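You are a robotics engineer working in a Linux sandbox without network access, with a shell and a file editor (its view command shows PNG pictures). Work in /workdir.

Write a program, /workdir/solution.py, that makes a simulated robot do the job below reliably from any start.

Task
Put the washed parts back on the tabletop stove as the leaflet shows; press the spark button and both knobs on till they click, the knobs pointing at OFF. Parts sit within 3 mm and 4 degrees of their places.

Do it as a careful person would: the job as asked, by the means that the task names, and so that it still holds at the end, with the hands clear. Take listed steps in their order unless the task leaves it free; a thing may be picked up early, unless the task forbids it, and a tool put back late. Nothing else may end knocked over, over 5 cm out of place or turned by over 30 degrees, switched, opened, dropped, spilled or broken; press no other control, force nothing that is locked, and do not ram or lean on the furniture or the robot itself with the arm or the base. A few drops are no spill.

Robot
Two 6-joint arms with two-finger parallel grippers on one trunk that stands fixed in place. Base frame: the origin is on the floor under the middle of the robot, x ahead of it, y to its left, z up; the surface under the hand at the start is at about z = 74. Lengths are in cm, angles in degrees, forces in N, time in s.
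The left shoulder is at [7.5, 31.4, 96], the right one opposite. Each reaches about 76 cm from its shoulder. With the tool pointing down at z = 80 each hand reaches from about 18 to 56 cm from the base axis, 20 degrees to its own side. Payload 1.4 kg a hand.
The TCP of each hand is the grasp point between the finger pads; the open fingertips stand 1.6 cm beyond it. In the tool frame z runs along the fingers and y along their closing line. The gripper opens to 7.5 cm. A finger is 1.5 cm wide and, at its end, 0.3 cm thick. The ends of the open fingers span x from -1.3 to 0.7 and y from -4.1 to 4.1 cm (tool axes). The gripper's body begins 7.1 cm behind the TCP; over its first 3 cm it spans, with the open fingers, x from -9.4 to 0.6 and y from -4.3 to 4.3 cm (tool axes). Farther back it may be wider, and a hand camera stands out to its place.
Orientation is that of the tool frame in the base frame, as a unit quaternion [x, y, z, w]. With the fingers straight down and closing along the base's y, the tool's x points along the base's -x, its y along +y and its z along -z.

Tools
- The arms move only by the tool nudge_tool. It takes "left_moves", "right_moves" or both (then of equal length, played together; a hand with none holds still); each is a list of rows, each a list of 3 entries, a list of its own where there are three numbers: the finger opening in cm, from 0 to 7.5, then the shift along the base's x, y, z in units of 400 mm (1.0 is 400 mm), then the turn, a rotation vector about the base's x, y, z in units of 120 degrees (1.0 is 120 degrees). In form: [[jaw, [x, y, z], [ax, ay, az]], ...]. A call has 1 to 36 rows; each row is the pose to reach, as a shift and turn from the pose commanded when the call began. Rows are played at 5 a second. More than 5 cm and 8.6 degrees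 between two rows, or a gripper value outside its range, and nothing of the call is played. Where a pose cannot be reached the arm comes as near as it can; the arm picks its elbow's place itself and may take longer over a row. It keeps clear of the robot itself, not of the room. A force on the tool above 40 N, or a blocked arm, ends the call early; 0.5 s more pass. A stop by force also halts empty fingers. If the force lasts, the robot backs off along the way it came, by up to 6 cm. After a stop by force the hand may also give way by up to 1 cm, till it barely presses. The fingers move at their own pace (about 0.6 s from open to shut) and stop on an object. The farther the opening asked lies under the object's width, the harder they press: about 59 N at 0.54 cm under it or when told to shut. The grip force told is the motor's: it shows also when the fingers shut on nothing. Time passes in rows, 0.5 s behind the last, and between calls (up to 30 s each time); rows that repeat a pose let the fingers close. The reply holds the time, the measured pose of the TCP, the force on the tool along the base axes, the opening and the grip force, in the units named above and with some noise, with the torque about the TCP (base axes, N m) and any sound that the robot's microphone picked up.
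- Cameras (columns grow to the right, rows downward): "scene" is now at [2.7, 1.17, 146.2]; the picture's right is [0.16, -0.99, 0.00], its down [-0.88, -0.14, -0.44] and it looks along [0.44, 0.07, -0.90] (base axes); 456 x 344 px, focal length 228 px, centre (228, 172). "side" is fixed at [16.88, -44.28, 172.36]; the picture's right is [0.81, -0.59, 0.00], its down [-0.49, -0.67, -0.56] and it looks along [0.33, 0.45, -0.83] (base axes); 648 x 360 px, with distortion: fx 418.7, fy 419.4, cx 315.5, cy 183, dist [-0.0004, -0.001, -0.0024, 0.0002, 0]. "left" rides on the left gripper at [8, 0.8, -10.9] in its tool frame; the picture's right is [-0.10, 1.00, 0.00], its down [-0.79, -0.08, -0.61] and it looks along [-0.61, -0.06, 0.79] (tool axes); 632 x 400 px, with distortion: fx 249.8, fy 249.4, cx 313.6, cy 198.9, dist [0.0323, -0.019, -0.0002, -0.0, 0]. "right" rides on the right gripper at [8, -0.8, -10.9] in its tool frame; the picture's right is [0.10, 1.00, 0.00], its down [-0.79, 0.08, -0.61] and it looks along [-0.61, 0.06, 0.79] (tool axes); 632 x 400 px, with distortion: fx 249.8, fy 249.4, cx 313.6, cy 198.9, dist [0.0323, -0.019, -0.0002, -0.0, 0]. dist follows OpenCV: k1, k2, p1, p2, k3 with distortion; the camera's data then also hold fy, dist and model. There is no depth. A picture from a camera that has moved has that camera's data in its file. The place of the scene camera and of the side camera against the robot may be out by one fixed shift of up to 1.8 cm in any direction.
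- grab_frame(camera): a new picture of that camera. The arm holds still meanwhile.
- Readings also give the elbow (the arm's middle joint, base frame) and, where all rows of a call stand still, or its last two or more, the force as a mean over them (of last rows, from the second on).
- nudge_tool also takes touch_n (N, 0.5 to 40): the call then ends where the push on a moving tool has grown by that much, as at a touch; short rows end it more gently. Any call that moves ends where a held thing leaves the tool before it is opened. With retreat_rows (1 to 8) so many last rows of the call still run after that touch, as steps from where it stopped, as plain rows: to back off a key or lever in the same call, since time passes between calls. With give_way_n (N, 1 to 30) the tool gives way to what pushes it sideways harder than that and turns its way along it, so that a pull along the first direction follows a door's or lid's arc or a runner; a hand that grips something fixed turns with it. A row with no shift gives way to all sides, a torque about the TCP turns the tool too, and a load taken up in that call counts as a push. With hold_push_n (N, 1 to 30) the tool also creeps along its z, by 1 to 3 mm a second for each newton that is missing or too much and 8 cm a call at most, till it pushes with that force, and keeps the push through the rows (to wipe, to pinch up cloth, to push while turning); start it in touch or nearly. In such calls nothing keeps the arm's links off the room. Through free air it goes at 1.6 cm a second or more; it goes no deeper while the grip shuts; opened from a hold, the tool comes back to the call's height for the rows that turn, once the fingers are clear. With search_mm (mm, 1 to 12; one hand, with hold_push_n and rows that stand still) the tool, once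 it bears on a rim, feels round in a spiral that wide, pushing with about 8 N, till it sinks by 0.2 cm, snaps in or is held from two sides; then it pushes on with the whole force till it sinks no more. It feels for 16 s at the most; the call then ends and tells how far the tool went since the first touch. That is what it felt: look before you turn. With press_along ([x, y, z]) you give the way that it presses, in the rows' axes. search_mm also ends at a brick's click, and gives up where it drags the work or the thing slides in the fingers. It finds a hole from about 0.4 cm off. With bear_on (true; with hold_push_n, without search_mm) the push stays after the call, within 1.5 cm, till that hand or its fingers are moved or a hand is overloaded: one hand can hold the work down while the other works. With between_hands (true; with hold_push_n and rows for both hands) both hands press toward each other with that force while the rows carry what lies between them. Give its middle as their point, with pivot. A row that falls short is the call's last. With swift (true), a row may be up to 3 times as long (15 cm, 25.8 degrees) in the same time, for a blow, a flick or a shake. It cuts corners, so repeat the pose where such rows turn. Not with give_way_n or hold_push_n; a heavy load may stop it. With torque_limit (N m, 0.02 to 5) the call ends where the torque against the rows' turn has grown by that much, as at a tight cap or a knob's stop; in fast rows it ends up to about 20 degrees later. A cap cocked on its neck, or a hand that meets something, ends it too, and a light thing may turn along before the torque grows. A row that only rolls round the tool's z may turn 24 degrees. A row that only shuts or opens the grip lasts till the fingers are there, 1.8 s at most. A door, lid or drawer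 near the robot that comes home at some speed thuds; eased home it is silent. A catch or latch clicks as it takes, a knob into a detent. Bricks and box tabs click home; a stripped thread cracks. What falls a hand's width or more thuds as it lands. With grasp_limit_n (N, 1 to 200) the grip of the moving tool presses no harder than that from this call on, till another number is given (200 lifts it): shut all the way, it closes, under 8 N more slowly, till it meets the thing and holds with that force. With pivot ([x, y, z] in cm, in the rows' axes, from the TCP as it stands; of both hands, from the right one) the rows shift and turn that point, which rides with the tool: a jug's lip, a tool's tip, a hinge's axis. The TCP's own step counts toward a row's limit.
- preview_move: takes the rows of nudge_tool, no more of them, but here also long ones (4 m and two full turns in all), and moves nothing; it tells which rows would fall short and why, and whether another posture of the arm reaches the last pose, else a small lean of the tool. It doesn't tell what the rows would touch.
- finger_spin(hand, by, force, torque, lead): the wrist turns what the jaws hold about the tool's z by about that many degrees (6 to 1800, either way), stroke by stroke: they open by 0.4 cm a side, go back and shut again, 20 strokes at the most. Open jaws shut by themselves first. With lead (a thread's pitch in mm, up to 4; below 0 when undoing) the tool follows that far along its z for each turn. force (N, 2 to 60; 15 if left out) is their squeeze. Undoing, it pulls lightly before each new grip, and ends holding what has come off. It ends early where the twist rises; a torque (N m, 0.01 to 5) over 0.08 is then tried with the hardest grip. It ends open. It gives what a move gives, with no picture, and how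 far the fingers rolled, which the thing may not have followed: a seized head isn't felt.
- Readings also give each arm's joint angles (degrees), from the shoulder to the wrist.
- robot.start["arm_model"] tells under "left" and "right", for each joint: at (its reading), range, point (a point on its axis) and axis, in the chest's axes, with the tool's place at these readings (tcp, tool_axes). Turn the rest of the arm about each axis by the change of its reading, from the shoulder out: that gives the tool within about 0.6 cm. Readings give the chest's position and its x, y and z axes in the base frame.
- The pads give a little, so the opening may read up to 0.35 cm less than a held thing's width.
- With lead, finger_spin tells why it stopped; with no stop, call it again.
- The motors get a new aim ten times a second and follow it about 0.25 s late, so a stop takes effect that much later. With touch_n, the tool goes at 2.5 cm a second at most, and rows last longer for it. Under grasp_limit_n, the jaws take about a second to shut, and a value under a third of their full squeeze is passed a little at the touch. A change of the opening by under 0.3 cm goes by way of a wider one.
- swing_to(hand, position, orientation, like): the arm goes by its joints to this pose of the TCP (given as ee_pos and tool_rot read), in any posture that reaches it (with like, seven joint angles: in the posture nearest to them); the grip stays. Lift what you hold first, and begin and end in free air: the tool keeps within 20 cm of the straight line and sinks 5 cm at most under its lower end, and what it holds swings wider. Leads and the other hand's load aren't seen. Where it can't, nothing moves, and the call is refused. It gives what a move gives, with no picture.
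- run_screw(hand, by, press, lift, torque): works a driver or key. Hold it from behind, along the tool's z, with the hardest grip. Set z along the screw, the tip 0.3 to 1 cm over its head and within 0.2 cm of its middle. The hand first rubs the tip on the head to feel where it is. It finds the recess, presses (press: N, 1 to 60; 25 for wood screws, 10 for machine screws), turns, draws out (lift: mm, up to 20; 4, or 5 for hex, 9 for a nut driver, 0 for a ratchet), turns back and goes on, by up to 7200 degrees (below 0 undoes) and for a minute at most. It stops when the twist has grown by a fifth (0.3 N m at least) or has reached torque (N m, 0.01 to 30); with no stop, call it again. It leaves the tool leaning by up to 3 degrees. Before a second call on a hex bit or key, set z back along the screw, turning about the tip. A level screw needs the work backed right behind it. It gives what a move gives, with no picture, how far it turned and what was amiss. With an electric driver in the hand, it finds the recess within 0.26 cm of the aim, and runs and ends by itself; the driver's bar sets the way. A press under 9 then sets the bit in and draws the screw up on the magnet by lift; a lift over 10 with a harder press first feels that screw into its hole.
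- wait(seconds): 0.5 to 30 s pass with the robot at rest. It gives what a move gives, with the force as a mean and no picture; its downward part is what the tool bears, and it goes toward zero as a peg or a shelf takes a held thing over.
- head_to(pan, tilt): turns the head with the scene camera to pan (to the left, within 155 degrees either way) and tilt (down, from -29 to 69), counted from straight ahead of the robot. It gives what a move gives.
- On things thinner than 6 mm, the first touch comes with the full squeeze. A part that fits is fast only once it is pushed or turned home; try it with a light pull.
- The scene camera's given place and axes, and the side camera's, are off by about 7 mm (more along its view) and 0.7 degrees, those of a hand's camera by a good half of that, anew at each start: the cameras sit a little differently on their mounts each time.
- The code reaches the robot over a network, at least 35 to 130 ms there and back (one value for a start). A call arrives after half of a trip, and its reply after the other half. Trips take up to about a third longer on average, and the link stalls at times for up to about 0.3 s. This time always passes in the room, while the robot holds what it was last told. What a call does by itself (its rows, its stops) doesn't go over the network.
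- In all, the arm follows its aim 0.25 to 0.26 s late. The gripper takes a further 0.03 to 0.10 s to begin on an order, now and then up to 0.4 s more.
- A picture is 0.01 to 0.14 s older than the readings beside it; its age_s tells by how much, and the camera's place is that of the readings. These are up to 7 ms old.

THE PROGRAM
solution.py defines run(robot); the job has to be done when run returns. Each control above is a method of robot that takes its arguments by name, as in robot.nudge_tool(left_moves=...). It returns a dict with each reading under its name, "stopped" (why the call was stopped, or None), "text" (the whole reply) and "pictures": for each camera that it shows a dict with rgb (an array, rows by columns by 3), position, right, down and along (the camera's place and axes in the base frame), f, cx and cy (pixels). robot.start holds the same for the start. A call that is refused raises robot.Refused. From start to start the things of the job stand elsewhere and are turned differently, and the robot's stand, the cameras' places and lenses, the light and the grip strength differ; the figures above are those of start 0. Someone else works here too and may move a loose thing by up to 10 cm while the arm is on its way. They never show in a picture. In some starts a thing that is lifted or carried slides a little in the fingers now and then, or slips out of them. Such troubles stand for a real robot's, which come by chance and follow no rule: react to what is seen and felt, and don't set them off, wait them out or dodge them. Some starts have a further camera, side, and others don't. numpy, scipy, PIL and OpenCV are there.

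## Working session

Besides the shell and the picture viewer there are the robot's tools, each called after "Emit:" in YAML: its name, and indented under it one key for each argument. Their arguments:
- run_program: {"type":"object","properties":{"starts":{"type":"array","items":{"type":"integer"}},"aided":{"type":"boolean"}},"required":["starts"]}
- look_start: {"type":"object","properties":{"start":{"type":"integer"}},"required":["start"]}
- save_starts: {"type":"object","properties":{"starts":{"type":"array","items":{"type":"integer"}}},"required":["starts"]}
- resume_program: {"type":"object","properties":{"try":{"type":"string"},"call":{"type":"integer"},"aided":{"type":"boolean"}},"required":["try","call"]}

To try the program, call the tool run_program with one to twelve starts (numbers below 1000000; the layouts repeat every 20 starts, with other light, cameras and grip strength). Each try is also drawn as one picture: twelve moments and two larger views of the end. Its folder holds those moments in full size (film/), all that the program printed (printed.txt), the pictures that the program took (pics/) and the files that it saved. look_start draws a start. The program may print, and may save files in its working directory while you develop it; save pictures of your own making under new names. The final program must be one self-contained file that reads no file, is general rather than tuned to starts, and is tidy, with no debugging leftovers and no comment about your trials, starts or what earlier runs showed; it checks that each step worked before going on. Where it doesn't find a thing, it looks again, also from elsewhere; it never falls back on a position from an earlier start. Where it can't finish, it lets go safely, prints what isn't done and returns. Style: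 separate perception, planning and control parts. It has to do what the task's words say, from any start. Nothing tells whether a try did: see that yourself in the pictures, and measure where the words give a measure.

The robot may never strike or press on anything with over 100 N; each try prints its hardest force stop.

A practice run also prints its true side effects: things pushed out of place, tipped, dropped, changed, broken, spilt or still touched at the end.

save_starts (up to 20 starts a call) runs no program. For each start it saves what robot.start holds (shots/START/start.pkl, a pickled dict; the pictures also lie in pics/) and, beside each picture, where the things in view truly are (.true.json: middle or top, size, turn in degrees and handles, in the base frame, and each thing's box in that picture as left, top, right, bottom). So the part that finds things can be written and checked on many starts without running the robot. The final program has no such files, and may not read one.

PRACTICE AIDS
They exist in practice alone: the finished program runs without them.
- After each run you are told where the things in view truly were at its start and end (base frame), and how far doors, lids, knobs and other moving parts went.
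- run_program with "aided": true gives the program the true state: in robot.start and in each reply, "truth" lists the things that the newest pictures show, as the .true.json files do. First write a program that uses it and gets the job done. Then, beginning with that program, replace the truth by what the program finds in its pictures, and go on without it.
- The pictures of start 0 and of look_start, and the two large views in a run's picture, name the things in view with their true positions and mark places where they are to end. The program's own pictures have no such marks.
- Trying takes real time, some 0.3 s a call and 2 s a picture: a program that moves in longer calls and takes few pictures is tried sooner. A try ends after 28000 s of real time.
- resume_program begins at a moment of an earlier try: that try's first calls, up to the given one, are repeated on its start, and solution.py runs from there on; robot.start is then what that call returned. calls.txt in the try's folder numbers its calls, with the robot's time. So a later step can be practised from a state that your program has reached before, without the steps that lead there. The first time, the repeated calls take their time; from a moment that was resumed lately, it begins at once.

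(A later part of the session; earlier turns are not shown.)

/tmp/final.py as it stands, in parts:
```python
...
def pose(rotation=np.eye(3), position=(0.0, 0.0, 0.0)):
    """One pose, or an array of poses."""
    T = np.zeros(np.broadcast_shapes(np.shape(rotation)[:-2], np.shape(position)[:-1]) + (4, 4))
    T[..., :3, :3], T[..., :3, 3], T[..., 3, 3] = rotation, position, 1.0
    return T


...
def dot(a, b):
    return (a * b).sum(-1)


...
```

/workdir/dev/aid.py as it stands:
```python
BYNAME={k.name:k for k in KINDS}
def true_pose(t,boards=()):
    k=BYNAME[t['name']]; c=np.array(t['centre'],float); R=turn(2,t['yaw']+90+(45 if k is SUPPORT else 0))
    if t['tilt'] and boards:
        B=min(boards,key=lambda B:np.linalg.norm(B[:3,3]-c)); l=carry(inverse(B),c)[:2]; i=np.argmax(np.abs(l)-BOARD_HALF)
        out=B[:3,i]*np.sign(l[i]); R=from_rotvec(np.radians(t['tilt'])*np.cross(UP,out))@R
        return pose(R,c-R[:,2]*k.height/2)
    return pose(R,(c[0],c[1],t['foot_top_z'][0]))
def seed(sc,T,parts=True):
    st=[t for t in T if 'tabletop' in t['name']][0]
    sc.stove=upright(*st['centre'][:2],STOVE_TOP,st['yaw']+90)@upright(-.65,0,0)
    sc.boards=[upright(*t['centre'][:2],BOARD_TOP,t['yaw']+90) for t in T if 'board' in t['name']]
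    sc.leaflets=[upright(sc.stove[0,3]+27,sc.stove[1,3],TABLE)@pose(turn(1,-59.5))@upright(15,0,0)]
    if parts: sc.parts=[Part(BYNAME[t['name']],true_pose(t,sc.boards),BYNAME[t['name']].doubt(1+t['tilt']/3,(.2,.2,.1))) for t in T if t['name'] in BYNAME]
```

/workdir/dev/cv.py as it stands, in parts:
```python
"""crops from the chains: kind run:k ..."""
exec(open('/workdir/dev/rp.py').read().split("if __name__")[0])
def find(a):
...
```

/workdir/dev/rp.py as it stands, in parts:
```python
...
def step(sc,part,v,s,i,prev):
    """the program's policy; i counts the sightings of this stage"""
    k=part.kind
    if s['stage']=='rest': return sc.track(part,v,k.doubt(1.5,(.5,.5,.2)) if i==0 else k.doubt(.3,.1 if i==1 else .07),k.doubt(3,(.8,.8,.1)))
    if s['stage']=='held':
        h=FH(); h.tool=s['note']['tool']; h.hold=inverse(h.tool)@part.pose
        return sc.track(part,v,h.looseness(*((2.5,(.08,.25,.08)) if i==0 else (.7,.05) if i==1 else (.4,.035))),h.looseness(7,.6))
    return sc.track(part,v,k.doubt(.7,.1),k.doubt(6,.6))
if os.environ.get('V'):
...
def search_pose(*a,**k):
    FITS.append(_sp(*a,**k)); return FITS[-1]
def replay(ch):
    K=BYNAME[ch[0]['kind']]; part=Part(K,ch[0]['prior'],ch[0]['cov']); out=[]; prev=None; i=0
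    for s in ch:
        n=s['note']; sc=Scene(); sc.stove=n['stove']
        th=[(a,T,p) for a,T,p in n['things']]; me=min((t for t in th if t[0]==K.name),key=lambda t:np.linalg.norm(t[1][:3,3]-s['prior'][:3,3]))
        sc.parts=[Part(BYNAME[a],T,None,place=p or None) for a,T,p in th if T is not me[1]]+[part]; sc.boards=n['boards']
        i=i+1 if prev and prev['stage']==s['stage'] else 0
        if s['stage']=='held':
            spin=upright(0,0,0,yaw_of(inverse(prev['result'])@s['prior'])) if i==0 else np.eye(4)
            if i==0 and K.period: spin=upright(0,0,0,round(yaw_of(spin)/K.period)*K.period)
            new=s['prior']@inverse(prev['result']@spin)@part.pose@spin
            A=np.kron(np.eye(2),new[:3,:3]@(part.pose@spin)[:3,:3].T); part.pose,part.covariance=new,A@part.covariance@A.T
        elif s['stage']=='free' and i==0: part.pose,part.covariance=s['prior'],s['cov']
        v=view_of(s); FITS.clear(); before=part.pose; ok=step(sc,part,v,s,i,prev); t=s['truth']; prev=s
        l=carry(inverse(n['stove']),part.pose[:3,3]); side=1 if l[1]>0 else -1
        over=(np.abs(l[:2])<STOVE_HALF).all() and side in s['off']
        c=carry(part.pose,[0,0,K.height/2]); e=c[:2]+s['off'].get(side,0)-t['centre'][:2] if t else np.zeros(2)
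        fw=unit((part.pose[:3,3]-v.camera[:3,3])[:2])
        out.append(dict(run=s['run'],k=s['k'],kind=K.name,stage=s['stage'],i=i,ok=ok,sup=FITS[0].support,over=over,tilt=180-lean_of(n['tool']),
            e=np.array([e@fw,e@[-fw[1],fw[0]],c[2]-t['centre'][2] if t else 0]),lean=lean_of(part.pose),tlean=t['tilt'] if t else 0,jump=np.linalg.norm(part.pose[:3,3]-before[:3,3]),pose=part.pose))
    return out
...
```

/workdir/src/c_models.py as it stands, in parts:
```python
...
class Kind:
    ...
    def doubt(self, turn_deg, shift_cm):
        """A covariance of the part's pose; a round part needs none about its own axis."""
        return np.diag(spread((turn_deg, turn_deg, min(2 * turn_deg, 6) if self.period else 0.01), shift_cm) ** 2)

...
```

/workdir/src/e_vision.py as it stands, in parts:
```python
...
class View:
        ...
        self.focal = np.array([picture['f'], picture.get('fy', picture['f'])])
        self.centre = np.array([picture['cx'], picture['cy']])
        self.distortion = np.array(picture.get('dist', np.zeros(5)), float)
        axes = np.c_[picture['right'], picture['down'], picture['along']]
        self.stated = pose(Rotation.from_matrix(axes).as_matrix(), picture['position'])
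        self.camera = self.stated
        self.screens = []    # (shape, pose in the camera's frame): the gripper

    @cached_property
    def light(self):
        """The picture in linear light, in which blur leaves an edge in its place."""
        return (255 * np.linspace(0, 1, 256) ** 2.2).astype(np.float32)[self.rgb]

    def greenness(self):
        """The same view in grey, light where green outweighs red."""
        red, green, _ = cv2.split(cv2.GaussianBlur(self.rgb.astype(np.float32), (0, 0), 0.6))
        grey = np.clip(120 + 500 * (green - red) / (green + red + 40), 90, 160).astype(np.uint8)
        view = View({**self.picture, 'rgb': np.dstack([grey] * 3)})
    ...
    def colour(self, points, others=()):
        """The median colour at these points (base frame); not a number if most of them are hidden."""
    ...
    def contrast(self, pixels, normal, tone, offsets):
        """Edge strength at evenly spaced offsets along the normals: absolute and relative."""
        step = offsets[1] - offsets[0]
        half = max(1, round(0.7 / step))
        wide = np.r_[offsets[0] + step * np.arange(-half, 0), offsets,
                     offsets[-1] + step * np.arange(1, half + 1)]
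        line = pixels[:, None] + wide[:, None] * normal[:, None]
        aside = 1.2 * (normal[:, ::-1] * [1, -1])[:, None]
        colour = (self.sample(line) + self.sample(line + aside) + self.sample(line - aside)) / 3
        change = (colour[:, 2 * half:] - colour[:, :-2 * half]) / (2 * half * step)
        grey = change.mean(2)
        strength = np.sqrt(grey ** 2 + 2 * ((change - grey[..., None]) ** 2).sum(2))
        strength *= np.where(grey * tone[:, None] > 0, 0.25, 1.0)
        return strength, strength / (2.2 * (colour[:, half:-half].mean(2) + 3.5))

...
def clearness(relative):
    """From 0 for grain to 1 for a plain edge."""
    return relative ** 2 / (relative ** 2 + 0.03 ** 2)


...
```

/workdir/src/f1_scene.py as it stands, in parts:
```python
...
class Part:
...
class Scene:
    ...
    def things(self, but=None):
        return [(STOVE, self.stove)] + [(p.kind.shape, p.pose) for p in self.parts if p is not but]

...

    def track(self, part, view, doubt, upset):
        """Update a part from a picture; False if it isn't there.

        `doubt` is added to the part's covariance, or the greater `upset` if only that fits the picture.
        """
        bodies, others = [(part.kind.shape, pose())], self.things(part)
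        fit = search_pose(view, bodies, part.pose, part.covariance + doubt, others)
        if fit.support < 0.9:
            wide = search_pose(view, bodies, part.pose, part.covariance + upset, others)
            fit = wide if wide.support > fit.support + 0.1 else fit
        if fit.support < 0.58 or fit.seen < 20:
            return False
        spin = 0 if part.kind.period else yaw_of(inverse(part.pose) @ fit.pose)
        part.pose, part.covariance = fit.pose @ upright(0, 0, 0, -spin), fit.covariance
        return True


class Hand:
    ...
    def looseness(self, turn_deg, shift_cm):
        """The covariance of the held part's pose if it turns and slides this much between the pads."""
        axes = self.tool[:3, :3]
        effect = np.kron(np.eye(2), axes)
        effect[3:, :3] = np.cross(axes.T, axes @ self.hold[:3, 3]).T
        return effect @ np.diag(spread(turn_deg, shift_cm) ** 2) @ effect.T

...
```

```bash
cd /workdir && mkdir -p dev/old && cp -r src dev/old/src_011b && python - <<'E'
p='src/e_vision.py'; s=open(p).read()
old=s[s.index("        strength = np.sqrt(grey ** 2 + 2 *"):s.index("    @cached_property\n    def edge_map")]
new='''        hue = change - grey[..., None]
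        strength = np.sqrt(np.where(grey * tone[:, None] > 0, 0.25 * grey, grey) ** 2 + 2 * dot(hue, hue))
        return strength, strength / (2.2 * (colour[:, half:-half].mean(2) + 3.5))

    def match(self, pixels, normal, tone, reach):
        """Offset of the picture's edge from each point along its normal, and its clarity.

        A slope that goes on for 3 pixels on both sides is the border of a shadow and doesn't count.
        """
        step = 0.5 if reach < 5 else 1.0
        far, wide = round(3 / step), np.arange(-reach - 3, reach + 3 + step / 2, step)
        strength, relative = self.contrast(pixels, normal, tone, wide)
        offsets = wide[far:-far]
        far_before, before, here, after, far_after = (strength[:, far + i:len(wide) - far + i]
                                                      for i in (-far, -1, 0, 1, far))
        sharpness = np.clip((0.7 - np.minimum(far_before, far_after) / (here + 1e-6)) / 0.3, 0, 1)
        clarity = np.where((here >= before) & (here > after), sharpness * clearness(relative[:, far:-far]), 0)
        merit = clarity * here ** 0.3 * np.exp(-0.7 * (offsets / reach) ** 2)
        at = np.arange(len(pixels)), merit.argmax(1)
        bend = np.minimum(before[at] - 2 * here[at] + after[at], -1e-6)
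        fine = np.clip(0.5 * (before[at] - after[at]) / bend, -0.5, 0.5)
        return offsets[at[1]] + step * fine, clarity[at]

'''
s=s.replace(old,new); open(p,'w').write(s)
p='src/f1_scene.py'; s=open(p).read()
old=s[s.index("    def track(self"):s.index("        spin = 0 if part.kind.period")]
new='''    def track(self, part, view, doubt, upset, fresh):
        """Update a part from a picture; False if it isn't there.

        `doubt` is added to the part's covariance, or the greater `upset` if that fits the picture far better.
        A part that was seen just before (`fresh`) is less readily taken to be upset or gone.
        """
        bodies, others = [(part.kind.shape, pose())], self.things(part)
        lead, least = (0.3, 0.45) if fresh else (0.12, 0.53)
        fit = search_pose(view, bodies, part.pose, part.covariance + doubt, others)
        if fit.support + lead < 0.97:
            wide = search_pose(view, bodies, part.pose, part.covariance + upset, others)
            fit = wide if wide.support > fit.support + lead else fit
        if fit.support < least or fit.seen < 20:
            return False
'''
s=s.replace(old,new); open(p,'w').write(s)
p='dev/rp.py'; s=open(p).read()
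s=s.replace("k.doubt(1.5,(.5,.5,.2)) if i==0 else k.doubt(.3,.1 if i==1 else .07),k.doubt(3,(.8,.8,.1)))","k.doubt(.7,(.5,.5,.2)) if i==0 else k.doubt(.2,.1 if i==1 else .07),k.doubt(3,(.8,.8,.1)),i>0)")
s=s.replace("h.looseness(7,.6))","h.looseness(7,.6),i>1)").replace("k.doubt(6,.6))","k.doubt(6,.6),False)")
s=s.replace("part=Part(K,ch[0]['prior'],ch[0]['cov'])","part=Part(K,ch[0]['prior'],ch[0]['cov'])")
open(p,'w').write(s)
E
time LIST=1 OMP_NUM_THREADS=1 python dev/rp.py
```

```text
drip pan    <22 rest l0.6 jump 0.11 sup 0.86/0.59 | held n57 e[0.05 0.06 0.04] l0.3 sup 0.83/0.63 | free n19 e[0.06 0.05 0.02] l0.2 sup 0.73/0.61 | lost 0
large cap   <22 rest l0.3 jump 0.06 sup 0.87/0.65 | held n28 e[0.1  0.05 0.05] l0.4 sup 0.85/0.62 | free n 9 e[0.08 0.03 0.04] l0.5 sup 0.97/0.95 | lost 0
large head  <22 rest l0.4 jump 0.14 sup 0.83/0.20 | held n24 e[0.06 0.05 0.03] l0.4 sup 0.84/0.73 | free n 8 e[0.07 0.04 0.11] l0.3 sup 0.81/0.73 | lost 1
large head  >22 rest l0.2 jump 0.06 sup 0.84/0.80 | held n 6 e[0.09 0.05 0.03] l0.4 sup 0.85/0.78 | free n 2 e[0.07 0.04 0.04] l0.2 sup 0.79/0.79 | lost 0
large ring  <22 rest l0.4 jump 0.04 sup 0.89/0.81 | held n24 e[0.08 0.06 0.05] l0.5 sup 0.90/0.73 | free n 9 e[0.09 0.05 0.06] l0.8 sup 0.87/0.79 | lost 0
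large ring  >22 rest l0.4 jump 0.10 sup 0.92/0.89 | held n10 e[0.07 0.03 0.03] l0.4 sup 0.94/0.86 | free n 4 e[0.04 0.05 0.03] l0.3 sup 0.92/0.90 | lost 0
pan support <22 rest l0.2 jump 0.07 sup 0.94/0.88 | held n45 e[2.85 0.36 0.67] l30.7 sup 0.88/0.23 | free n14 e[0.07 0.05 0.02] l0.2 sup 0.92/0.87 | lost 3
pan support >22 rest l0.2 jump 0.07 sup 0.97/0.97 | held n 3 e[0.04 0.03 0.04] l0.3 sup 0.95/0.94 | free n 3 e[0.07 0.02 0.05] l0.1 sup 0.93/0.92 | lost 0
small cap   <22 rest l0.3 jump 0.06 sup 0.94/0.81 | held n16 e[0.07 0.04 0.04] l0.4 sup 0.88/0.70 | free n 5 e[0.07 0.05 0.03] l0.4 sup 0.96/0.94 | lost 0
small cap   >22 rest l3.4 jump 0.11 sup 0.71/0.54 | held n 9 e[0.25 0.02 0.07] l1.6 sup 0.89/0.77 | free n 3 e[0.07 0.02 0.04] l0.3 sup 0.95/0.88 | lost 0
small head  <22 rest l0.4 jump 0.08 sup 0.85/0.71 | held n16 e[0.09 0.06 0.06] l0.4 sup 0.85/0.74 | free n 5 e[0.06 0.05 0.06] l0.3 sup 0.84/0.78 | lost 0
small head  >22 rest l0.5 jump 0.10 sup 0.81/0.69 | held n15 e[0.11 0.04 0.04] l0.4 sup 0.86/0.81 | free n 5 e[0.11 0.05 0.05] l0.4 sup 0.69/0.55 | lost 0
small ring  <22 rest l0.7 jump 0.34 sup 0.88/0.32 | held n19 e[0.25 0.07 0.3 ] l0.9 sup 0.94/0.84 | free n 6 e[0.05 0.05 0.07] l0.7 sup 0.89/0.86 | lost 0
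small ring  >22 rest l0.5 jump 0.07 sup 0.92/0.89 | held n 9 e[0.1  0.06 0.09] l0.4 sup 0.95/0.90 | free n 3 e[0.08 0.07 0.12] l0.6 sup 0.89/0.83 | lost 0
spark butto <22 rest l0.3 jump 0.07 sup 0.95/0.76 | held n21 e[0.08 0.09 0.09] l0.7 sup 0.98/0.94 | free n 9 e[0.05 0.07 0.04] l0.4 sup 0.77/0.00 | lost 2
spark butto >22 rest lnan jump nan sup 0.00/0.00 | held - | free n 1 e[0.03 0.09 0.08] l0.4 sup 0.00/0.00 | lost 1
stove knob  <22 rest l0.5 jump 0.11 sup 0.84/0.62 | held n46 e[0.05 0.07 0.05] l0.6 sup 0.86/0.75 | free n16 e[0.06 0.06 0.04] l0.6 sup 0.90/0.84 | lost 0
010_start21 drip pan t7 61r(0.74 l3.8/5 j0.39)
011_start23 small burner cap t36 192r(0.73 l6.4/0 j0.57) 194r(0.69 l6.1/0 j0.07) 196r(0.60 l5.9/0 j0.07)
011_start23 spark button t20 420f(0.00 l0.1/0 0.10 0.00 -0.03)LOST
011_start24 spark button t0 338f(0.00 l0.4/0 0.04 -0.04 -0.01)LOST
011_start25 spark button t10 364f(0.00 l0.4/0 -0.03 0.09 -0.08)LOST
011_start26 large burner head t1 86r(0.42 l0.9/0 j0.00)LOST
011_start26 large burner head t3 93r(0.85 l0.8/0 j0.40)
011_start26 small flame ring t11 192r(0.32 l0.9/0 j1.22)
011_start26 small flame ring t10 247h(0.93 l0.2/3 -0.95 0.07 -1.21)
011_start26 small burner cap t40 319r(0.74 l9.0/0 j1.88) 321r(0.66 l8.4/0 j0.06) 323r(0.60 l8.3/0 j0.04) 329h(0.47 l4.1/0 j0.76)
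011_start27 pan support t1 244h(0.28 l3.5/115 10.58 -1.36 2.97)LOST 246h(0.23 l2.3/117 10.78 -1.41 2.81)LOST 248h(0.31 l0.1/130 11.77 -1.37 1.77)LOST
011_start27 stove knob t4 386r(0.82 l1.3/0 j0.57) 398h(0.77 l6.4/4 j0.02)
real	8m19.107s
user	14m7.415s
sys	0m46.686s
```

```bash
cd /workdir && wc -l src/*.py && cat src/a_geometry.py src/b_shapes.py src/c_models.py
```

```text
  116 src/a_geometry.py
  181 src/b_shapes.py
  257 src/c_models.py
  117 src/d_arm.py
  269 src/e_vision.py
  202 src/f1_scene.py
  156 src/f2_search.py
  264 src/g_planning.py
  106 src/h_control.py
  352 src/i_job.py
 2020 total
"""Reassemble the tabletop stove in the order of its leaflet.

Lengths are in cm, angles in degrees unless a name says otherwise. A pose is a 4 x 4 matrix.
"""
from dataclasses import dataclass
from functools import cached_property, lru_cache

import cv2
import numpy as np
from scipy.spatial import ConvexHull
from scipy.spatial.transform import Rotation

# ======================================================================================
# Geometry
# ======================================================================================

UP = np.array([0.0, 0.0, 1.0])


def pose(rotation=np.eye(3), position=(0.0, 0.0, 0.0)):
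    """One pose, or an array of poses."""
    T = np.zeros(np.broadcast_shapes(np.shape(rotation)[:-2], np.shape(position)[:-1]) + (4, 4))
    T[..., :3, :3], T[..., :3, 3], T[..., 3, 3] = rotation, position, 1.0
    return T


def turn(axis, degrees):
    """Rotation matrix about x (0), y (1) or z (2)."""
    c, s = np.cos(np.radians(degrees)), np.sin(np.radians(degrees))
    i, j = (axis + 1) % 3, (axis + 2) % 3
    R = np.eye(3)
    R[i, i], R[i, j], R[j, i], R[j, j] = c, -s, s, c
    return R


def upright(x, y, z, yaw=0.0):
    return pose(turn(2, yaw), (x, y, z))


def shifted(T, offset):
    return pose(T[..., :3, :3], T[..., :3, 3] + offset)


def raised(T, height):
    return shifted(T, np.multiply.outer(height, UP))


def inverse(T):
    return pose(T[:3, :3].T, -T[:3, :3].T @ T[:3, 3])


def carry(T, points):
    return np.asarray(points, float) @ T[:3, :3].T + T[:3, 3]


def from_rotvec(radians):
    return Rotation.from_rotvec(np.reshape(radians, (-1, 3))).as_matrix().reshape(np.shape(radians) + (3,))


def to_rotvec(R):
    return Rotation.from_matrix(R).as_rotvec()


def displaced(T, step):
    """T turned about its own origin (radians, outer axes) and then shifted."""
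    return pose(from_rotvec(step[..., :3]) @ T[..., :3, :3], T[..., :3, 3] + step[..., 3:])


def displacement(T, origin):
    """The step that takes `origin` to T; the inverse of displaced()."""
    return np.r_[to_rotvec(T[:3, :3] @ origin[:3, :3].T), T[:3, 3] - origin[:3, 3]]


def unit(v):
    return v / np.maximum(np.linalg.norm(v, axis=-1, keepdims=True), 1e-9)


def dot(a, b):
    return (a * b).sum(-1)


def wrap(degrees, period=360.0):
    return (degrees + period / 2) % period - period / 2


def yaw_of(T):
    return np.degrees(np.arctan2(T[1, 0] - T[0, 1], T[0, 0] + T[1, 1]))


def lean_of(T):
    return np.degrees(np.arccos(np.clip(T[2, 2], -1, 1)))


def gap_between(a, b):
    """Horizontal distance between the origins of two poses."""
    return float(np.hypot(*(a[:2, 3] - b[:2, 3])))


def steps(start, end, longest):
    return np.linspace(start, end, int(np.ceil(abs(end - start) / longest)) + 1)


def grid(*axes):
    return np.stack(np.meshgrid(*axes, indexing='ij'), -1).reshape(-1, len(axes))


def circle(radius, z, count=12):
    angles = np.arange(count) * 2 * np.pi / count
    return np.c_[radius * np.cos(angles), radius * np.sin(angles), np.full(count, z)]


def spread(turn_deg, shift_cm):
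    """Standard deviations of a pose: about x, y, z, then along x, y, z."""
    return np.r_[np.radians(np.broadcast_to(turn_deg, 3)), np.broadcast_to(shift_cm, 3)]


# ======================================================================================
# Shapes: solids with the edges that a camera sees on them
# ======================================================================================

class Drum:
    """An upright cylinder, with a bore or without."""

    def __init__(self, radius, z0, z1, bore=0.0, at=(0.0, 0.0)):
        self.radius, self.z0, self.z1, self.bore, self.at = radius, z0, z1, bore, np.array(at)

    def blocks(self, points, eye):
        """For each point, whether the solid stands between it and the eye."""
        ray = eye - points
        rise = np.where(np.abs(ray[:, 2]) < 1e-9, 1e-9, ray[:, 2])
        ta, tb = (self.z0 - points[:, 2]) / rise, (self.z1 - points[:, 2]) / rise
        t0, t1 = np.maximum(np.minimum(ta, tb), 0), np.minimum(np.maximum(ta, tb), 1)
        start, flat = points[:, :2] - self.at, ray[:, :2]
        nearest = np.clip(-(start * flat).sum(1) / np.maximum((flat * flat).sum(1), 1e-9), t0, t1)
        r0, r1, least = (np.hypot(*(start + t[:, None] * flat).T) for t in (t0, t1, nearest))
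        return (t0 < t1) & (least < self.radius) & (np.maximum(r0, r1) > self.bore)

    def surface(self, spacing):
        rings = []
        for r in steps(self.bore, self.radius, spacing):
            a = steps(0, 2 * np.pi, spacing / max(r, spacing))
            for z in steps(self.z0, self.z1, spacing) if r == self.radius else (self.z0, self.z1):
                rings.append(np.c_[r * np.cos(a), r * np.sin(a), 0 * a] + [*self.at, z])
        return np.vstack(rings)


class Block:
    """The convex hull of some corners."""

    def __init__(self, corners, grow=0.0):
        hull = ConvexHull(corners)
        self.triangles = hull.points[hull.simplices]
        self.planes = np.unique(hull.equations.round(6), axis=0) - [0, 0, 0, grow]

    def blocks(self, points, eye):
        a = points @ self.planes[:, :3].T + self.planes[:, 3]
        b = self.planes[:, :3] @ eye + self.planes[:, 3]
        t = a / np.where(np.abs(a - b) < 1e-9, 1e-9, a - b)
        enter = np.where(a > 0, np.where(b > 0, 2.0, t), 0.0).max(1)
        leave = np.where((a <= 0) & (b > 0), t, 1.0).min(1)
        return enter < leave

    def surface(self, spacing):
        patches = []
        for a, b, c in self.triangles:
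            longest = np.linalg.norm([a - b, b - c, c - a], axis=1).max()
            shares = grid(*[steps(0, 1, spacing / longest)] * 2)
            patches.append(a + shares[shares.sum(1) < 1.0001] @ [b - a, c - a])
        points = np.vstack(patches)
        sparse = np.unique((points / spacing).round(), axis=0, return_index=True)[1]
        return np.vstack([points[sparse], np.unique(self.triangles.reshape(-1, 3), axis=0)])


class Shape:
    """Sample points on the edges of a body, and the solids that hide things behind it.

    An edge lies between two faces and may be rounded. `tone` says how the body compares with
    its background along its outline: darker (-1), lighter (1) or either (0).
    """

    SKIN = 0.03

    def __init__(self, tone=0, spacing=0.25):
        self.tone, self.spacing = tone, spacing
        self.solids, self.marks = [], []
        self.edges = np.zeros((0, 18))

    def _add(self, centre, tangent, face0, face1, rounding, length, side=0, weight=1.0, tone=None,
             crease=1.0):
        n = len(centre)
        vectors = [np.broadcast_to(v, (n, 3)) for v in (centre, tangent, face0, face1)]
        numbers = [rounding, side, weight, self.tone if tone is None else tone, length / n, crease]
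        self.edges = np.vstack([self.edges, np.hstack(vectors + [np.tile(numbers, (n, 1))])])
        return self

    def rim(self, radius, z, facing0, facing1, at, **look):
        """A circular edge; its faces look outward (0), up (90), inward (180) or down (-90)."""
        n = int(np.clip(2 * np.pi * radius / self.spacing, 16, 96))
        a = np.linspace(0, 2 * np.pi, n, endpoint=False) + 0.01
        out = np.c_[np.cos(a), np.sin(a), np.zeros(n)]
        f0, f1 = (np.cos(f) * out + np.sin(f) * UP for f in np.radians([facing0, facing1]))
        return self._add(radius * out + [*at, z], np.cross(UP, out), f0, f1, 0.0, 2 * np.pi * radius, **look)

    def line(self, start, end, face0, face1, rounding=0.0, spacing=None, **look):
        start, end, f0, f1 = (np.array(v, float) for v in (start, end, face0, face1))
        length = np.linalg.norm(end - start)
        n = int(max(2, length / (spacing or self.spacing)))
        centre = start + np.outer((np.arange(n) + 0.5) / n, end - start)
        f0, f1 = unit(f0), unit(f1)
        return self._add(centre - rounding * (f0 + f1) / (1 + f0 @ f1), unit(end - start), f0, f1,
                         rounding, length, **look)

    def flanks(self, radius, z0, z1, at, **look):
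        """The two outlines of a cylinder's wall."""
        n = int(max(2, (z1 - z0) / self.spacing))
        axis = np.array([[*at, z] for z in z0 + (z1 - z0) * (np.arange(n) + 0.5) / n])
        for side in (-1, 1):
            self._add(axis, UP, UP, UP, radius, z1 - z0, side, **look)
        return self

    def lathe(self, profile, at=(0.0, 0.0), **look):
        """A turned body. Its section runs anticlockwise through (radius, z, weight as a crease)."""
        r, z, crease = np.array(profile, float).T
        r_next, z_next = np.roll(r, -1), np.roll(z, -1)
        facing = np.degrees(np.arctan2(r - r_next, z_next - z))
        for i in np.flatnonzero(r):
            self.rim(r[i], z[i], facing[i - 1], facing[i], at, crease=crease[i], **look)
            if abs(facing[i]) < 12 and z_next[i] - z[i] > 0.4:
                self.flanks((r[i] + r_next[i]) / 2, z[i], z_next[i], at, **look)
        levels = np.unique(z)
        for z0, z1 in zip(levels, levels[1:]):
            outer, inner = (np.flatnonzero((a <= z0) & (b >= z1))[0] for a, b in ((z, z_next), (z_next, z)))
            radius = np.interp([z0, z1], [z[outer], z_next[outer]], [r[outer], r_next[outer]]).min()
            bore = np.interp([z0, z1], [z_next[inner], z[inner]], [r_next[inner], r[inner]]).max()
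            if radius - bore > 2 * self.SKIN:
                self.solids.append(Drum(radius - self.SKIN, z0 + self.SKIN, z1 - self.SKIN,
                                        bore and bore + self.SKIN, at))
        return self

    def prism(self, outline, thickness, frame, rounding=0.0, **look):
        """A convex outline (x, z; anticlockwise) drawn out along y, then placed by `frame`."""
        outline = np.array(outline, float)
        along = np.roll(outline, -1, 0) - outline
        faces = np.c_[along[:, 1], np.zeros(len(outline)), -along[:, 0]] @ frame[:3, :3].T
        sides = [carry(frame, np.insert(outline, 1, s * thickness / 2, 1)) for s in (-1, 1)]
        for i in range(len(outline)):
            self.line(sides[0][i], sides[1][i], faces[i - 1], faces[i], rounding, **look)
            for s, corners in zip((-1, 1), sides):
                self.line(corners[i - 1], corners[i], faces[i - 1], s * frame[:3, 1], rounding,
                          **look)
        self.solids.append(Block(np.vstack(sides), -self.SKIN - 0.35 * rounding))
        return self

    def blocks(self, points, eye):
        hidden = np.zeros(len(points), bool)
        for solid in self.solids:
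            hidden |= solid.blocks(points, eye)
        return hidden

    @cached_property
    def cloud(self):
        """Points all over the solids."""
        return np.vstack([solid.surface(0.4) for solid in self.solids])

    def facing(self, eye):
        """The edges that face an eye at this place in the shape's frame."""
        e = self.edges
        centre, tangent, face0, face1 = e[:, 0:3], e[:, 3:6], e[:, 6:9], e[:, 9:12]
        rounding, side, weight, tone, length, crease = e[:, 12:].T
        sight = unit(eye - centre)
        seen0, seen1 = (face0 * sight).sum(1) > 0, (face1 * sight).sum(1) > 0
        outline = (seen0 != seen1) | (side != 0)
        middle, grazing = unit(face0 + face1), unit(np.cross(tangent, sight))
        grazing *= np.where(side != 0, side, np.sign((grazing * middle).sum(1)))[:, None]
        points = centre + rounding[:, None] * np.where(outline[:, None], grazing, middle)
        weight = weight * np.where(outline, 1.0, crease)
        keep = np.flatnonzero((outline | (seen0 & seen1)) & (weight > 0))
        keep = keep[~self.blocks(points[keep], eye)]
        return Edges(points[keep], tangent[keep], grazing[keep], weight[keep],
                     (tone * outline)[keep], length[keep], keep)


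@dataclass
class Edges:
    """Edge points of one shape as seen from one place, in the shape's frame."""
    points: np.ndarray
    tangent: np.ndarray
    outward: np.ndarray
    weight: np.ndarray
    tone: np.ndarray
    length: np.ndarray
    index: np.ndarray

    def only(self, keep):
        return Edges(*(values[keep] for values in vars(self).values()))


# ======================================================================================
# Models of the gripper, the stove and its parts
# ======================================================================================

TABLE, BOARD_TOP, STOVE_TOP = 74.0, 74.6, 80.6
STOVE_HALF, BOARD_HALF = np.array([13.0, 19.0]), np.array([17.5, 13.5])
BURNER_X, STEM_X, SIDE_Y = 3.97, -8.84, 9.51    # on the stove's top: x to its back, y to its left
FULL_OPENING = 7.5


def box(xs, ys, zs):
    return [(x, y, z) for x in xs for y in ys for z in zs]


def pointing(yaw, tilt=0.0):
    """Tool rotation: fingers down, camera behind them as seen along yaw, leaning on by tilt."""
    return turn(2, yaw) @ turn(1, 180.0 - tilt)


def gripper_shape(hand, opening):
    """The fingers' outline and the solids of the whole gripper, in the tool's frame."""
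    shape = Shape(tone=-1, spacing=0.3)
    plate_side = 1 if hand == 'left' else -1
    for side in (1, -1):
        def at(*corners):
            return np.array(corners) * [1, side, 1] + [0, side * opening / 2, 0]

        tip, knee, root, pad, heel, back, top = at(
            (0.615, 0.293, 1.6), (0.652, 0.753, -1.143), (0.65, 2.13, -4.4), (0.615, 0.0, 1.6),
            (-0.478, 0.0, 1.63), (-1.763, 0.0, 0.218), (-4.975, 0.215, -3.372))
        inner, front = [0, -side, 0], [1, 0, 0]
        shape.line(tip, knee, front, [-1, side, 0]).line(knee, root, front, [-1, side, 0])
        shape.line(pad, tip, front, UP, spacing=0.1).line(pad, heel, inner, UP, spacing=0.2)
        shape.line(heel, back, inner, [-1, 0, 1]).line(back, top, inner, [-1, 0, 1])
        waist = [(0.64, 0.0, -1.13), (0.64, 0.75, -1.13), (-2.93, 0.08, -1.13), (-2.93, 0.75, -1.13)]
        end = [(0.61, 0.0, 1.6), (0.61, 0.28, 1.6), (-0.47, 0.0, 1.62), (-0.47, 0.28, 1.62),
               (-1.73, 0.0, 0.19), (-1.73, 0.5, 0.19)]
        base = [(0.66, 2.55, -5.3), (0.66, 2.6, -7.2), (0.66, 0.1, -7.2), (-8.4, 0.45, -7.2),
                (-8.4, 2.6, -7.2), (-6.7, 2.55, -5.3)]
        shape.solids += [Block(at(*end, *waist), 0.08), Block(at(*waist, *base), 0.12)]
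        if side == plate_side:
            shape.solids.append(Block(at(*box((-9.4, 0.7), (-3.4, 2.8), (-8.4, -6.2)))))
    shape.solids.append(Block(box((-9.4, 0.7), (-4.5, 4.5), (-18.0, -7.0))))
    return shape


def finger_outline(hand, opening):
    shape = gripper_shape(hand, opening)
    shape.solids = []
    return shape


@lru_cache(None)
def gripper_cloud(hand, opening):
    """Points on the gripper and its camera, with the room that each of them should keep."""
    lens = pose(turn(1, -37.5), (8.0, 0.8 if hand == 'left' else -0.8, -10.9))
    camera = Block(carry(lens, box((-1.1, 1.1), (-1.6, 1.6), (-2.2, 0.0))))
    stalk = Block(box((0.0, 8.0), (-0.4, 0.4), (-12.4, -11.6)))
    points = np.vstack([solid.surface(1.0) for solid in [*gripper_shape(hand, opening).solids, camera, stalk]])
    points = points[points[:, 2] > -14]
    return points, 0.12 + 0.035 * (1.6 - points[:, 2])


def stove_shape():
    shape = Shape(tone=-1)
    (half_x, half_y), seat = STOVE_HALF, 0.81
    for side, jet in ((1, 1.005), (-1, 0.703)):
        x, y = side * half_x, side * half_y
        shape.line([x, 1 - half_y, 0], [x, half_y - 1, 0], UP, [side, 0, 0], 0.89, 1.0, tone=1, crease=0)
        shape.line([1 - half_x, y, 0], [half_x - 1, y, 0], UP, [0, side, 0], 0.89, 1.0, tone=1, crease=0)
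        y = side * SIDE_Y
        shape.lathe([(0, 0, 0), (3, 0, 1), (3, 0.46, 0), (2.79, seat, 0), (0, seat, 0)], (BURNER_X, y))
        shape.lathe([(0, seat, 0), (jet, seat, 1), (jet, 1.7, 0), (jet - 0.17, 2.07, 0), (0, 2.07, 0)],
                    (BURNER_X, y))
        shape.marks += [(-5.13, y + 0.085, 0.72, 1.9), (-6.183, y, 0.6, 0.9),    # OFF and its arrow
                        (-8.82, y + 3.426, 0.9, 1.2), (-11.879, y, 0.7, 1.4)]    # HI and LO
    for y in (-SIDE_Y, 0, SIDE_Y):
        shape.lathe([(0, 0, 0), (0.4, 0, 1), (0.4, 0.915, 0), (0.21, 1.215, 0), (0, 1.215, 0)], (STEM_X, y))
    shape.marks.append((-11.314, 0.061, 0.8, 2.5))    # SPARK
    shape.solids.append(Block(box((-half_x, half_x), (-half_y, half_y), (TABLE - STOVE_TOP, 0)), -0.4))
    return shape


def sheet_shape(half_x, half_y, thickness):
    """A flat rectangle whose face is the plane z = 0."""
    shape = Shape(tone=1, spacing=1.0)
    for side in (1, -1):
        x, y = side * half_x, side * half_y
        shape.line([x, -half_y, 0], [x, half_y, 0], UP, [side, 0, 0])
        shape.line([-half_x, y, 0], [half_x, y, 0], UP, [0, side, 0])
    shape.solids.append(Block(box((-half_x, half_x), (-half_y, half_y), (-thickness, 0)), -0.05))
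    return shape


def pan_shape():
    return Shape(spacing=0.4).lathe([(3.116, 0, 1), (7.14, 0, 1), (7.206, 1.409, 0.5), (6.912, 1.409, 0.5),
                                     (6.7, 0.31, 0), (3.116, 0.31, 0.3)])


def head_shape(radius, boss, bore):
    return Shape(spacing=0.2).lathe([
        (0, 0, 0), (radius, 0, 1), (radius, 1.425, 0.3), (radius - 0.1, 1.523, 0.3), (boss, 1.523, 0.5),
        (boss, 1.79, 0), (boss - 0.19, 2.126, 0.5), (bore, 2.126, 1), (bore, 1.7, 0), (0, 1.7, 0)])


def ring_shape(radius, bore):
    return Shape(spacing=0.2).lathe([(bore, 0, 1), (radius, 0, 1), (radius, 1.28, 0), (bore, 1.28, 0.5)])


def cap_shape(radius):
    return Shape(tone=-1, spacing=0.2).lathe([
        (0, 0, 0), (radius - 1.1, 0, 0), (radius - 1.0, 0.56, 0), (radius, 0.56, 1), (radius, 1.19, 0),
        (0.6 * radius, 1.32, 0), (0, 1.4, 0)])


def support_foot():
    return Shape(tone=-1, spacing=0.4).lathe([(5.974, 0, 0), (6.752, 0, 0), (6.752, 0.548, 0), (5.974, 0.548, 0)])


def support_shape():
    shape = support_foot()
    for yaw in (0, 90, 180, 270):
        frame = upright(0, 0, 0, yaw)
        shape.prism([(6.032, 0.35), (6.68, 0.35), (6.684, 4.22), (5.815, 4.22)], 0.557, frame, crease=0)
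        shape.prism([(3.992, 4.023), (6.687, 4.023), (6.687, 5.067), (6.438, 5.345), (3.326, 5.345),
                     (3.326, 4.688)], 0.569, frame, crease=0)
    return shape


def knob_foot():
    return Shape(tone=-1, spacing=0.2).lathe([(0, 0, 0), (1.905, 0, 1), (1.905, 1.08, 0), (1.705, 1.33, 0),
                                              (0, 1.33, 0)])


def knob_shape():
    """The knob, with its white pointer along x."""
    shape = knob_foot()
    shape.prism([(-1.688, 1.03), (1.688, 1.03), (1.688, 2.774), (-1.688, 2.774)], 1.179, np.eye(4), 0.354,
                crease=0)
    pointer = [(0.212, -0.158, 2.774), (1.561, -0.158, 2.774), (1.561, 0.158, 2.774), (0.212, 0.158, 2.774)]
    for i in range(4):
        shape.line(pointer[i - 1], pointer[i], UP, UP, spacing=0.15)
    return shape


def button_shape():
    return Shape(spacing=0.15).lathe([(0, 0, 0), (1.097, 0, 1), (1.097, 1.773, 0), (0.899, 1.971, 0),
                                      (0, 1.971, 0)])


GREY = [(0.76, 1.08), (0.78, 1.08)]    # ranges of green to red, and of blue to green
BRASS = [(0.55, 1.02), (0.0, 0.76)]
RED = [(0.0, 0.55), (0.0, 2.0)]


@dataclass
class Paint:
    """The colours by which a part is told from others of a like outline."""
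    colour: list
    face: tuple                   # radius and height of a circle that has this colour
    shade: float = np.inf         # its greatest brightness against the ground around
    spot: tuple = (0, 0, 0)       # a telling point
    contrast: tuple = None        # the range of that point's brightness against the face


@dataclass(eq=False)
class Kind:
    """A kind of part. Its frame has its origin in the middle of its foot."""
    name: str
    shape: Shape
    paint: Paint
    radius: float
    height: float
    width: float          # of what the fingers pinch
    tips: tuple           # heights for the fingertips, the best first
    pinches: tuple = ((0, 0, 0, 0),)    # heading, x, y, and the change of x with the tool's lean
    period: float = 0     # the turn that brings it onto itself; 0 if it is round
    foot: Shape = None    # the round portion of a part that is not round

    @property
    def opening(self):
        return min(self.width + 1.8, FULL_OPENING)

    def doubt(self, turn_deg, shift_cm):
        """A covariance of the part's pose; a round part needs none about its own axis."""
        return np.diag(spread((turn_deg, turn_deg, min(2 * turn_deg, 6) if self.period else 0.01), shift_cm) ** 2)

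    @cached_property
    def turns(self):
        return np.array([upright(0, 0, 0, yaw) for yaw in np.arange(0, 360, self.period or 10)])

    @cached_property
    def grips(self):
        """Poses of the tool in the part's frame, with the lean and the lack of depth of each."""
        rows = []
        for tilt in range(-10, 66, 5):
            sine = np.sin(np.radians(tilt))
            for heading, x, y, slide in self.pinches:
                R = pointing(heading, tilt)
                contact = R @ [0.5 * sine, 0, 1.6]
                lowest = min(R[2] @ [0.615, 0, 1.6], R[2] @ [-0.478, 0, 1.63])
                rows += [(pose(R, (x + slide * sine - contact[0], y - contact[1], tip - lowest)), tilt,
                          tip - self.tips[0]) for tip in self.tips]
        return [np.array(column) for column in zip(*rows)]


STOVE = stove_shape()
BOARD = sheet_shape(*BOARD_HALF, BOARD_TOP - TABLE)
LEAFLET = sheet_shape(15.0, 21.5, 0.3)

PAN = Kind('drip pan', pan_shape(), Paint(GREY, (5.0, 0.31)),
           7.21, 1.41, 0.3, (0.5, 0.75), ((0, 0, 7.05, 0), (0, 0, -7.05, 0)))
LARGE_HEAD = Kind('large burner head', head_shape(2.815, 1.924, 1.009),
                  Paint(GREY, (2.3, 1.52), spot=(0, 0, 1.9), contrast=(0, 0.68)), 2.82, 2.13, 5.6, (0.4, 0.6, 0.8))
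SMALL_HEAD = Kind('small burner head', head_shape(2.165, 1.268, 0.705),
                  Paint(GREY, (1.65, 1.52), spot=(0, 0, 2.0), contrast=(0, 0.68)), 2.17, 2.13, 4.3, (0.4, 0.6, 0.8))
LARGE_RING = Kind('large flame ring', ring_shape(2.88, 1.965), Paint(BRASS, (2.35, 1.3)),
                  2.88, 1.3, 5.8, (0.25, 0.5, 0.75))
SMALL_RING = Kind('small flame ring', ring_shape(2.247, 1.324), Paint(BRASS, (1.75, 1.3)),
                  2.25, 1.3, 4.5, (0.25, 0.5, 0.75))
LARGE_CAP = Kind('large burner cap', cap_shape(2.911), Paint(GREY, (1.9, 1.3), 0.72, (0, 0, 1.4), (0.75, 1.7)),
                 2.91, 1.4, 5.8, (0.5, 0.75))
SMALL_CAP = Kind('small burner cap', cap_shape(2.25), Paint(GREY, (1.4, 1.3), 0.72, (0, 0, 1.4), (0.75, 1.7)),
                 2.25, 1.4, 4.5, (0.5, 0.75))
SUPPORT = Kind('pan support', support_shape(), Paint(GREY, (6.36, 0.55), 0.85),
               6.75, 5.35, 0.57, (3.3,), ((180, 5.2, 0, -1.2), (0, 4.6, 0, 1.2)), 90, support_foot())
KNOB = Kind('stove knob', knob_shape(), Paint(GREY, (1.35, 1.33), 1.05, (0.9, 0, 2.77), (1.45, np.inf)),
            1.9, 2.77, 1.18, (1.65,), ((0, 0, 0, 0), (180, 0, 0, 0)), 360, knob_foot())
BUTTON = Kind('spark button', button_shape(), Paint(RED, (0.5, 1.97)), 1.1, 1.97, 2.2, (0.7,))
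KINDS = (PAN, SUPPORT, LARGE_HEAD, SMALL_HEAD, LARGE_RING, SMALL_RING, LARGE_CAP, SMALL_CAP, KNOB, BUTTON)


@dataclass(eq=False)
class Place:
    """Where a part belongs on the stove."""
    name: str
    kind: Kind
    local: np.ndarray
    depth: float          # how far the part goes down over what receives it
    clicks: bool = False


def leaflet_places():
    """The places in the leaflet's order; the large burner is the left one."""
    sides = (('left', SIDE_Y), ('right', -SIDE_Y))
    layers = [((PAN, PAN), 0.0, 0, 0.81), ((LARGE_HEAD, SMALL_HEAD), 0.81, 0, 1.26),
              ((LARGE_RING, SMALL_RING), 2.34, 0, 0.7), ((LARGE_CAP, SMALL_CAP), 3.08, 0, 0.6),
              ((SUPPORT, SUPPORT), 0.3, 45, 1.1)]
    places = [Place(f'{side} {kind.name}', kind, upright(BURNER_X, y, z, yaw), depth)
              for kinds, z, yaw, depth in layers for kind, (side, y) in zip(kinds, sides)]
    places += [Place(f'{side} {KNOB.name}', KNOB, upright(STEM_X, y, 0.03), 1.2, True) for side, y in sides]
    return places + [Place(BUTTON.name, BUTTON, upright(STEM_X, 0, 0.03), 1.2, True)]


PLACES = leaflet_places()
```

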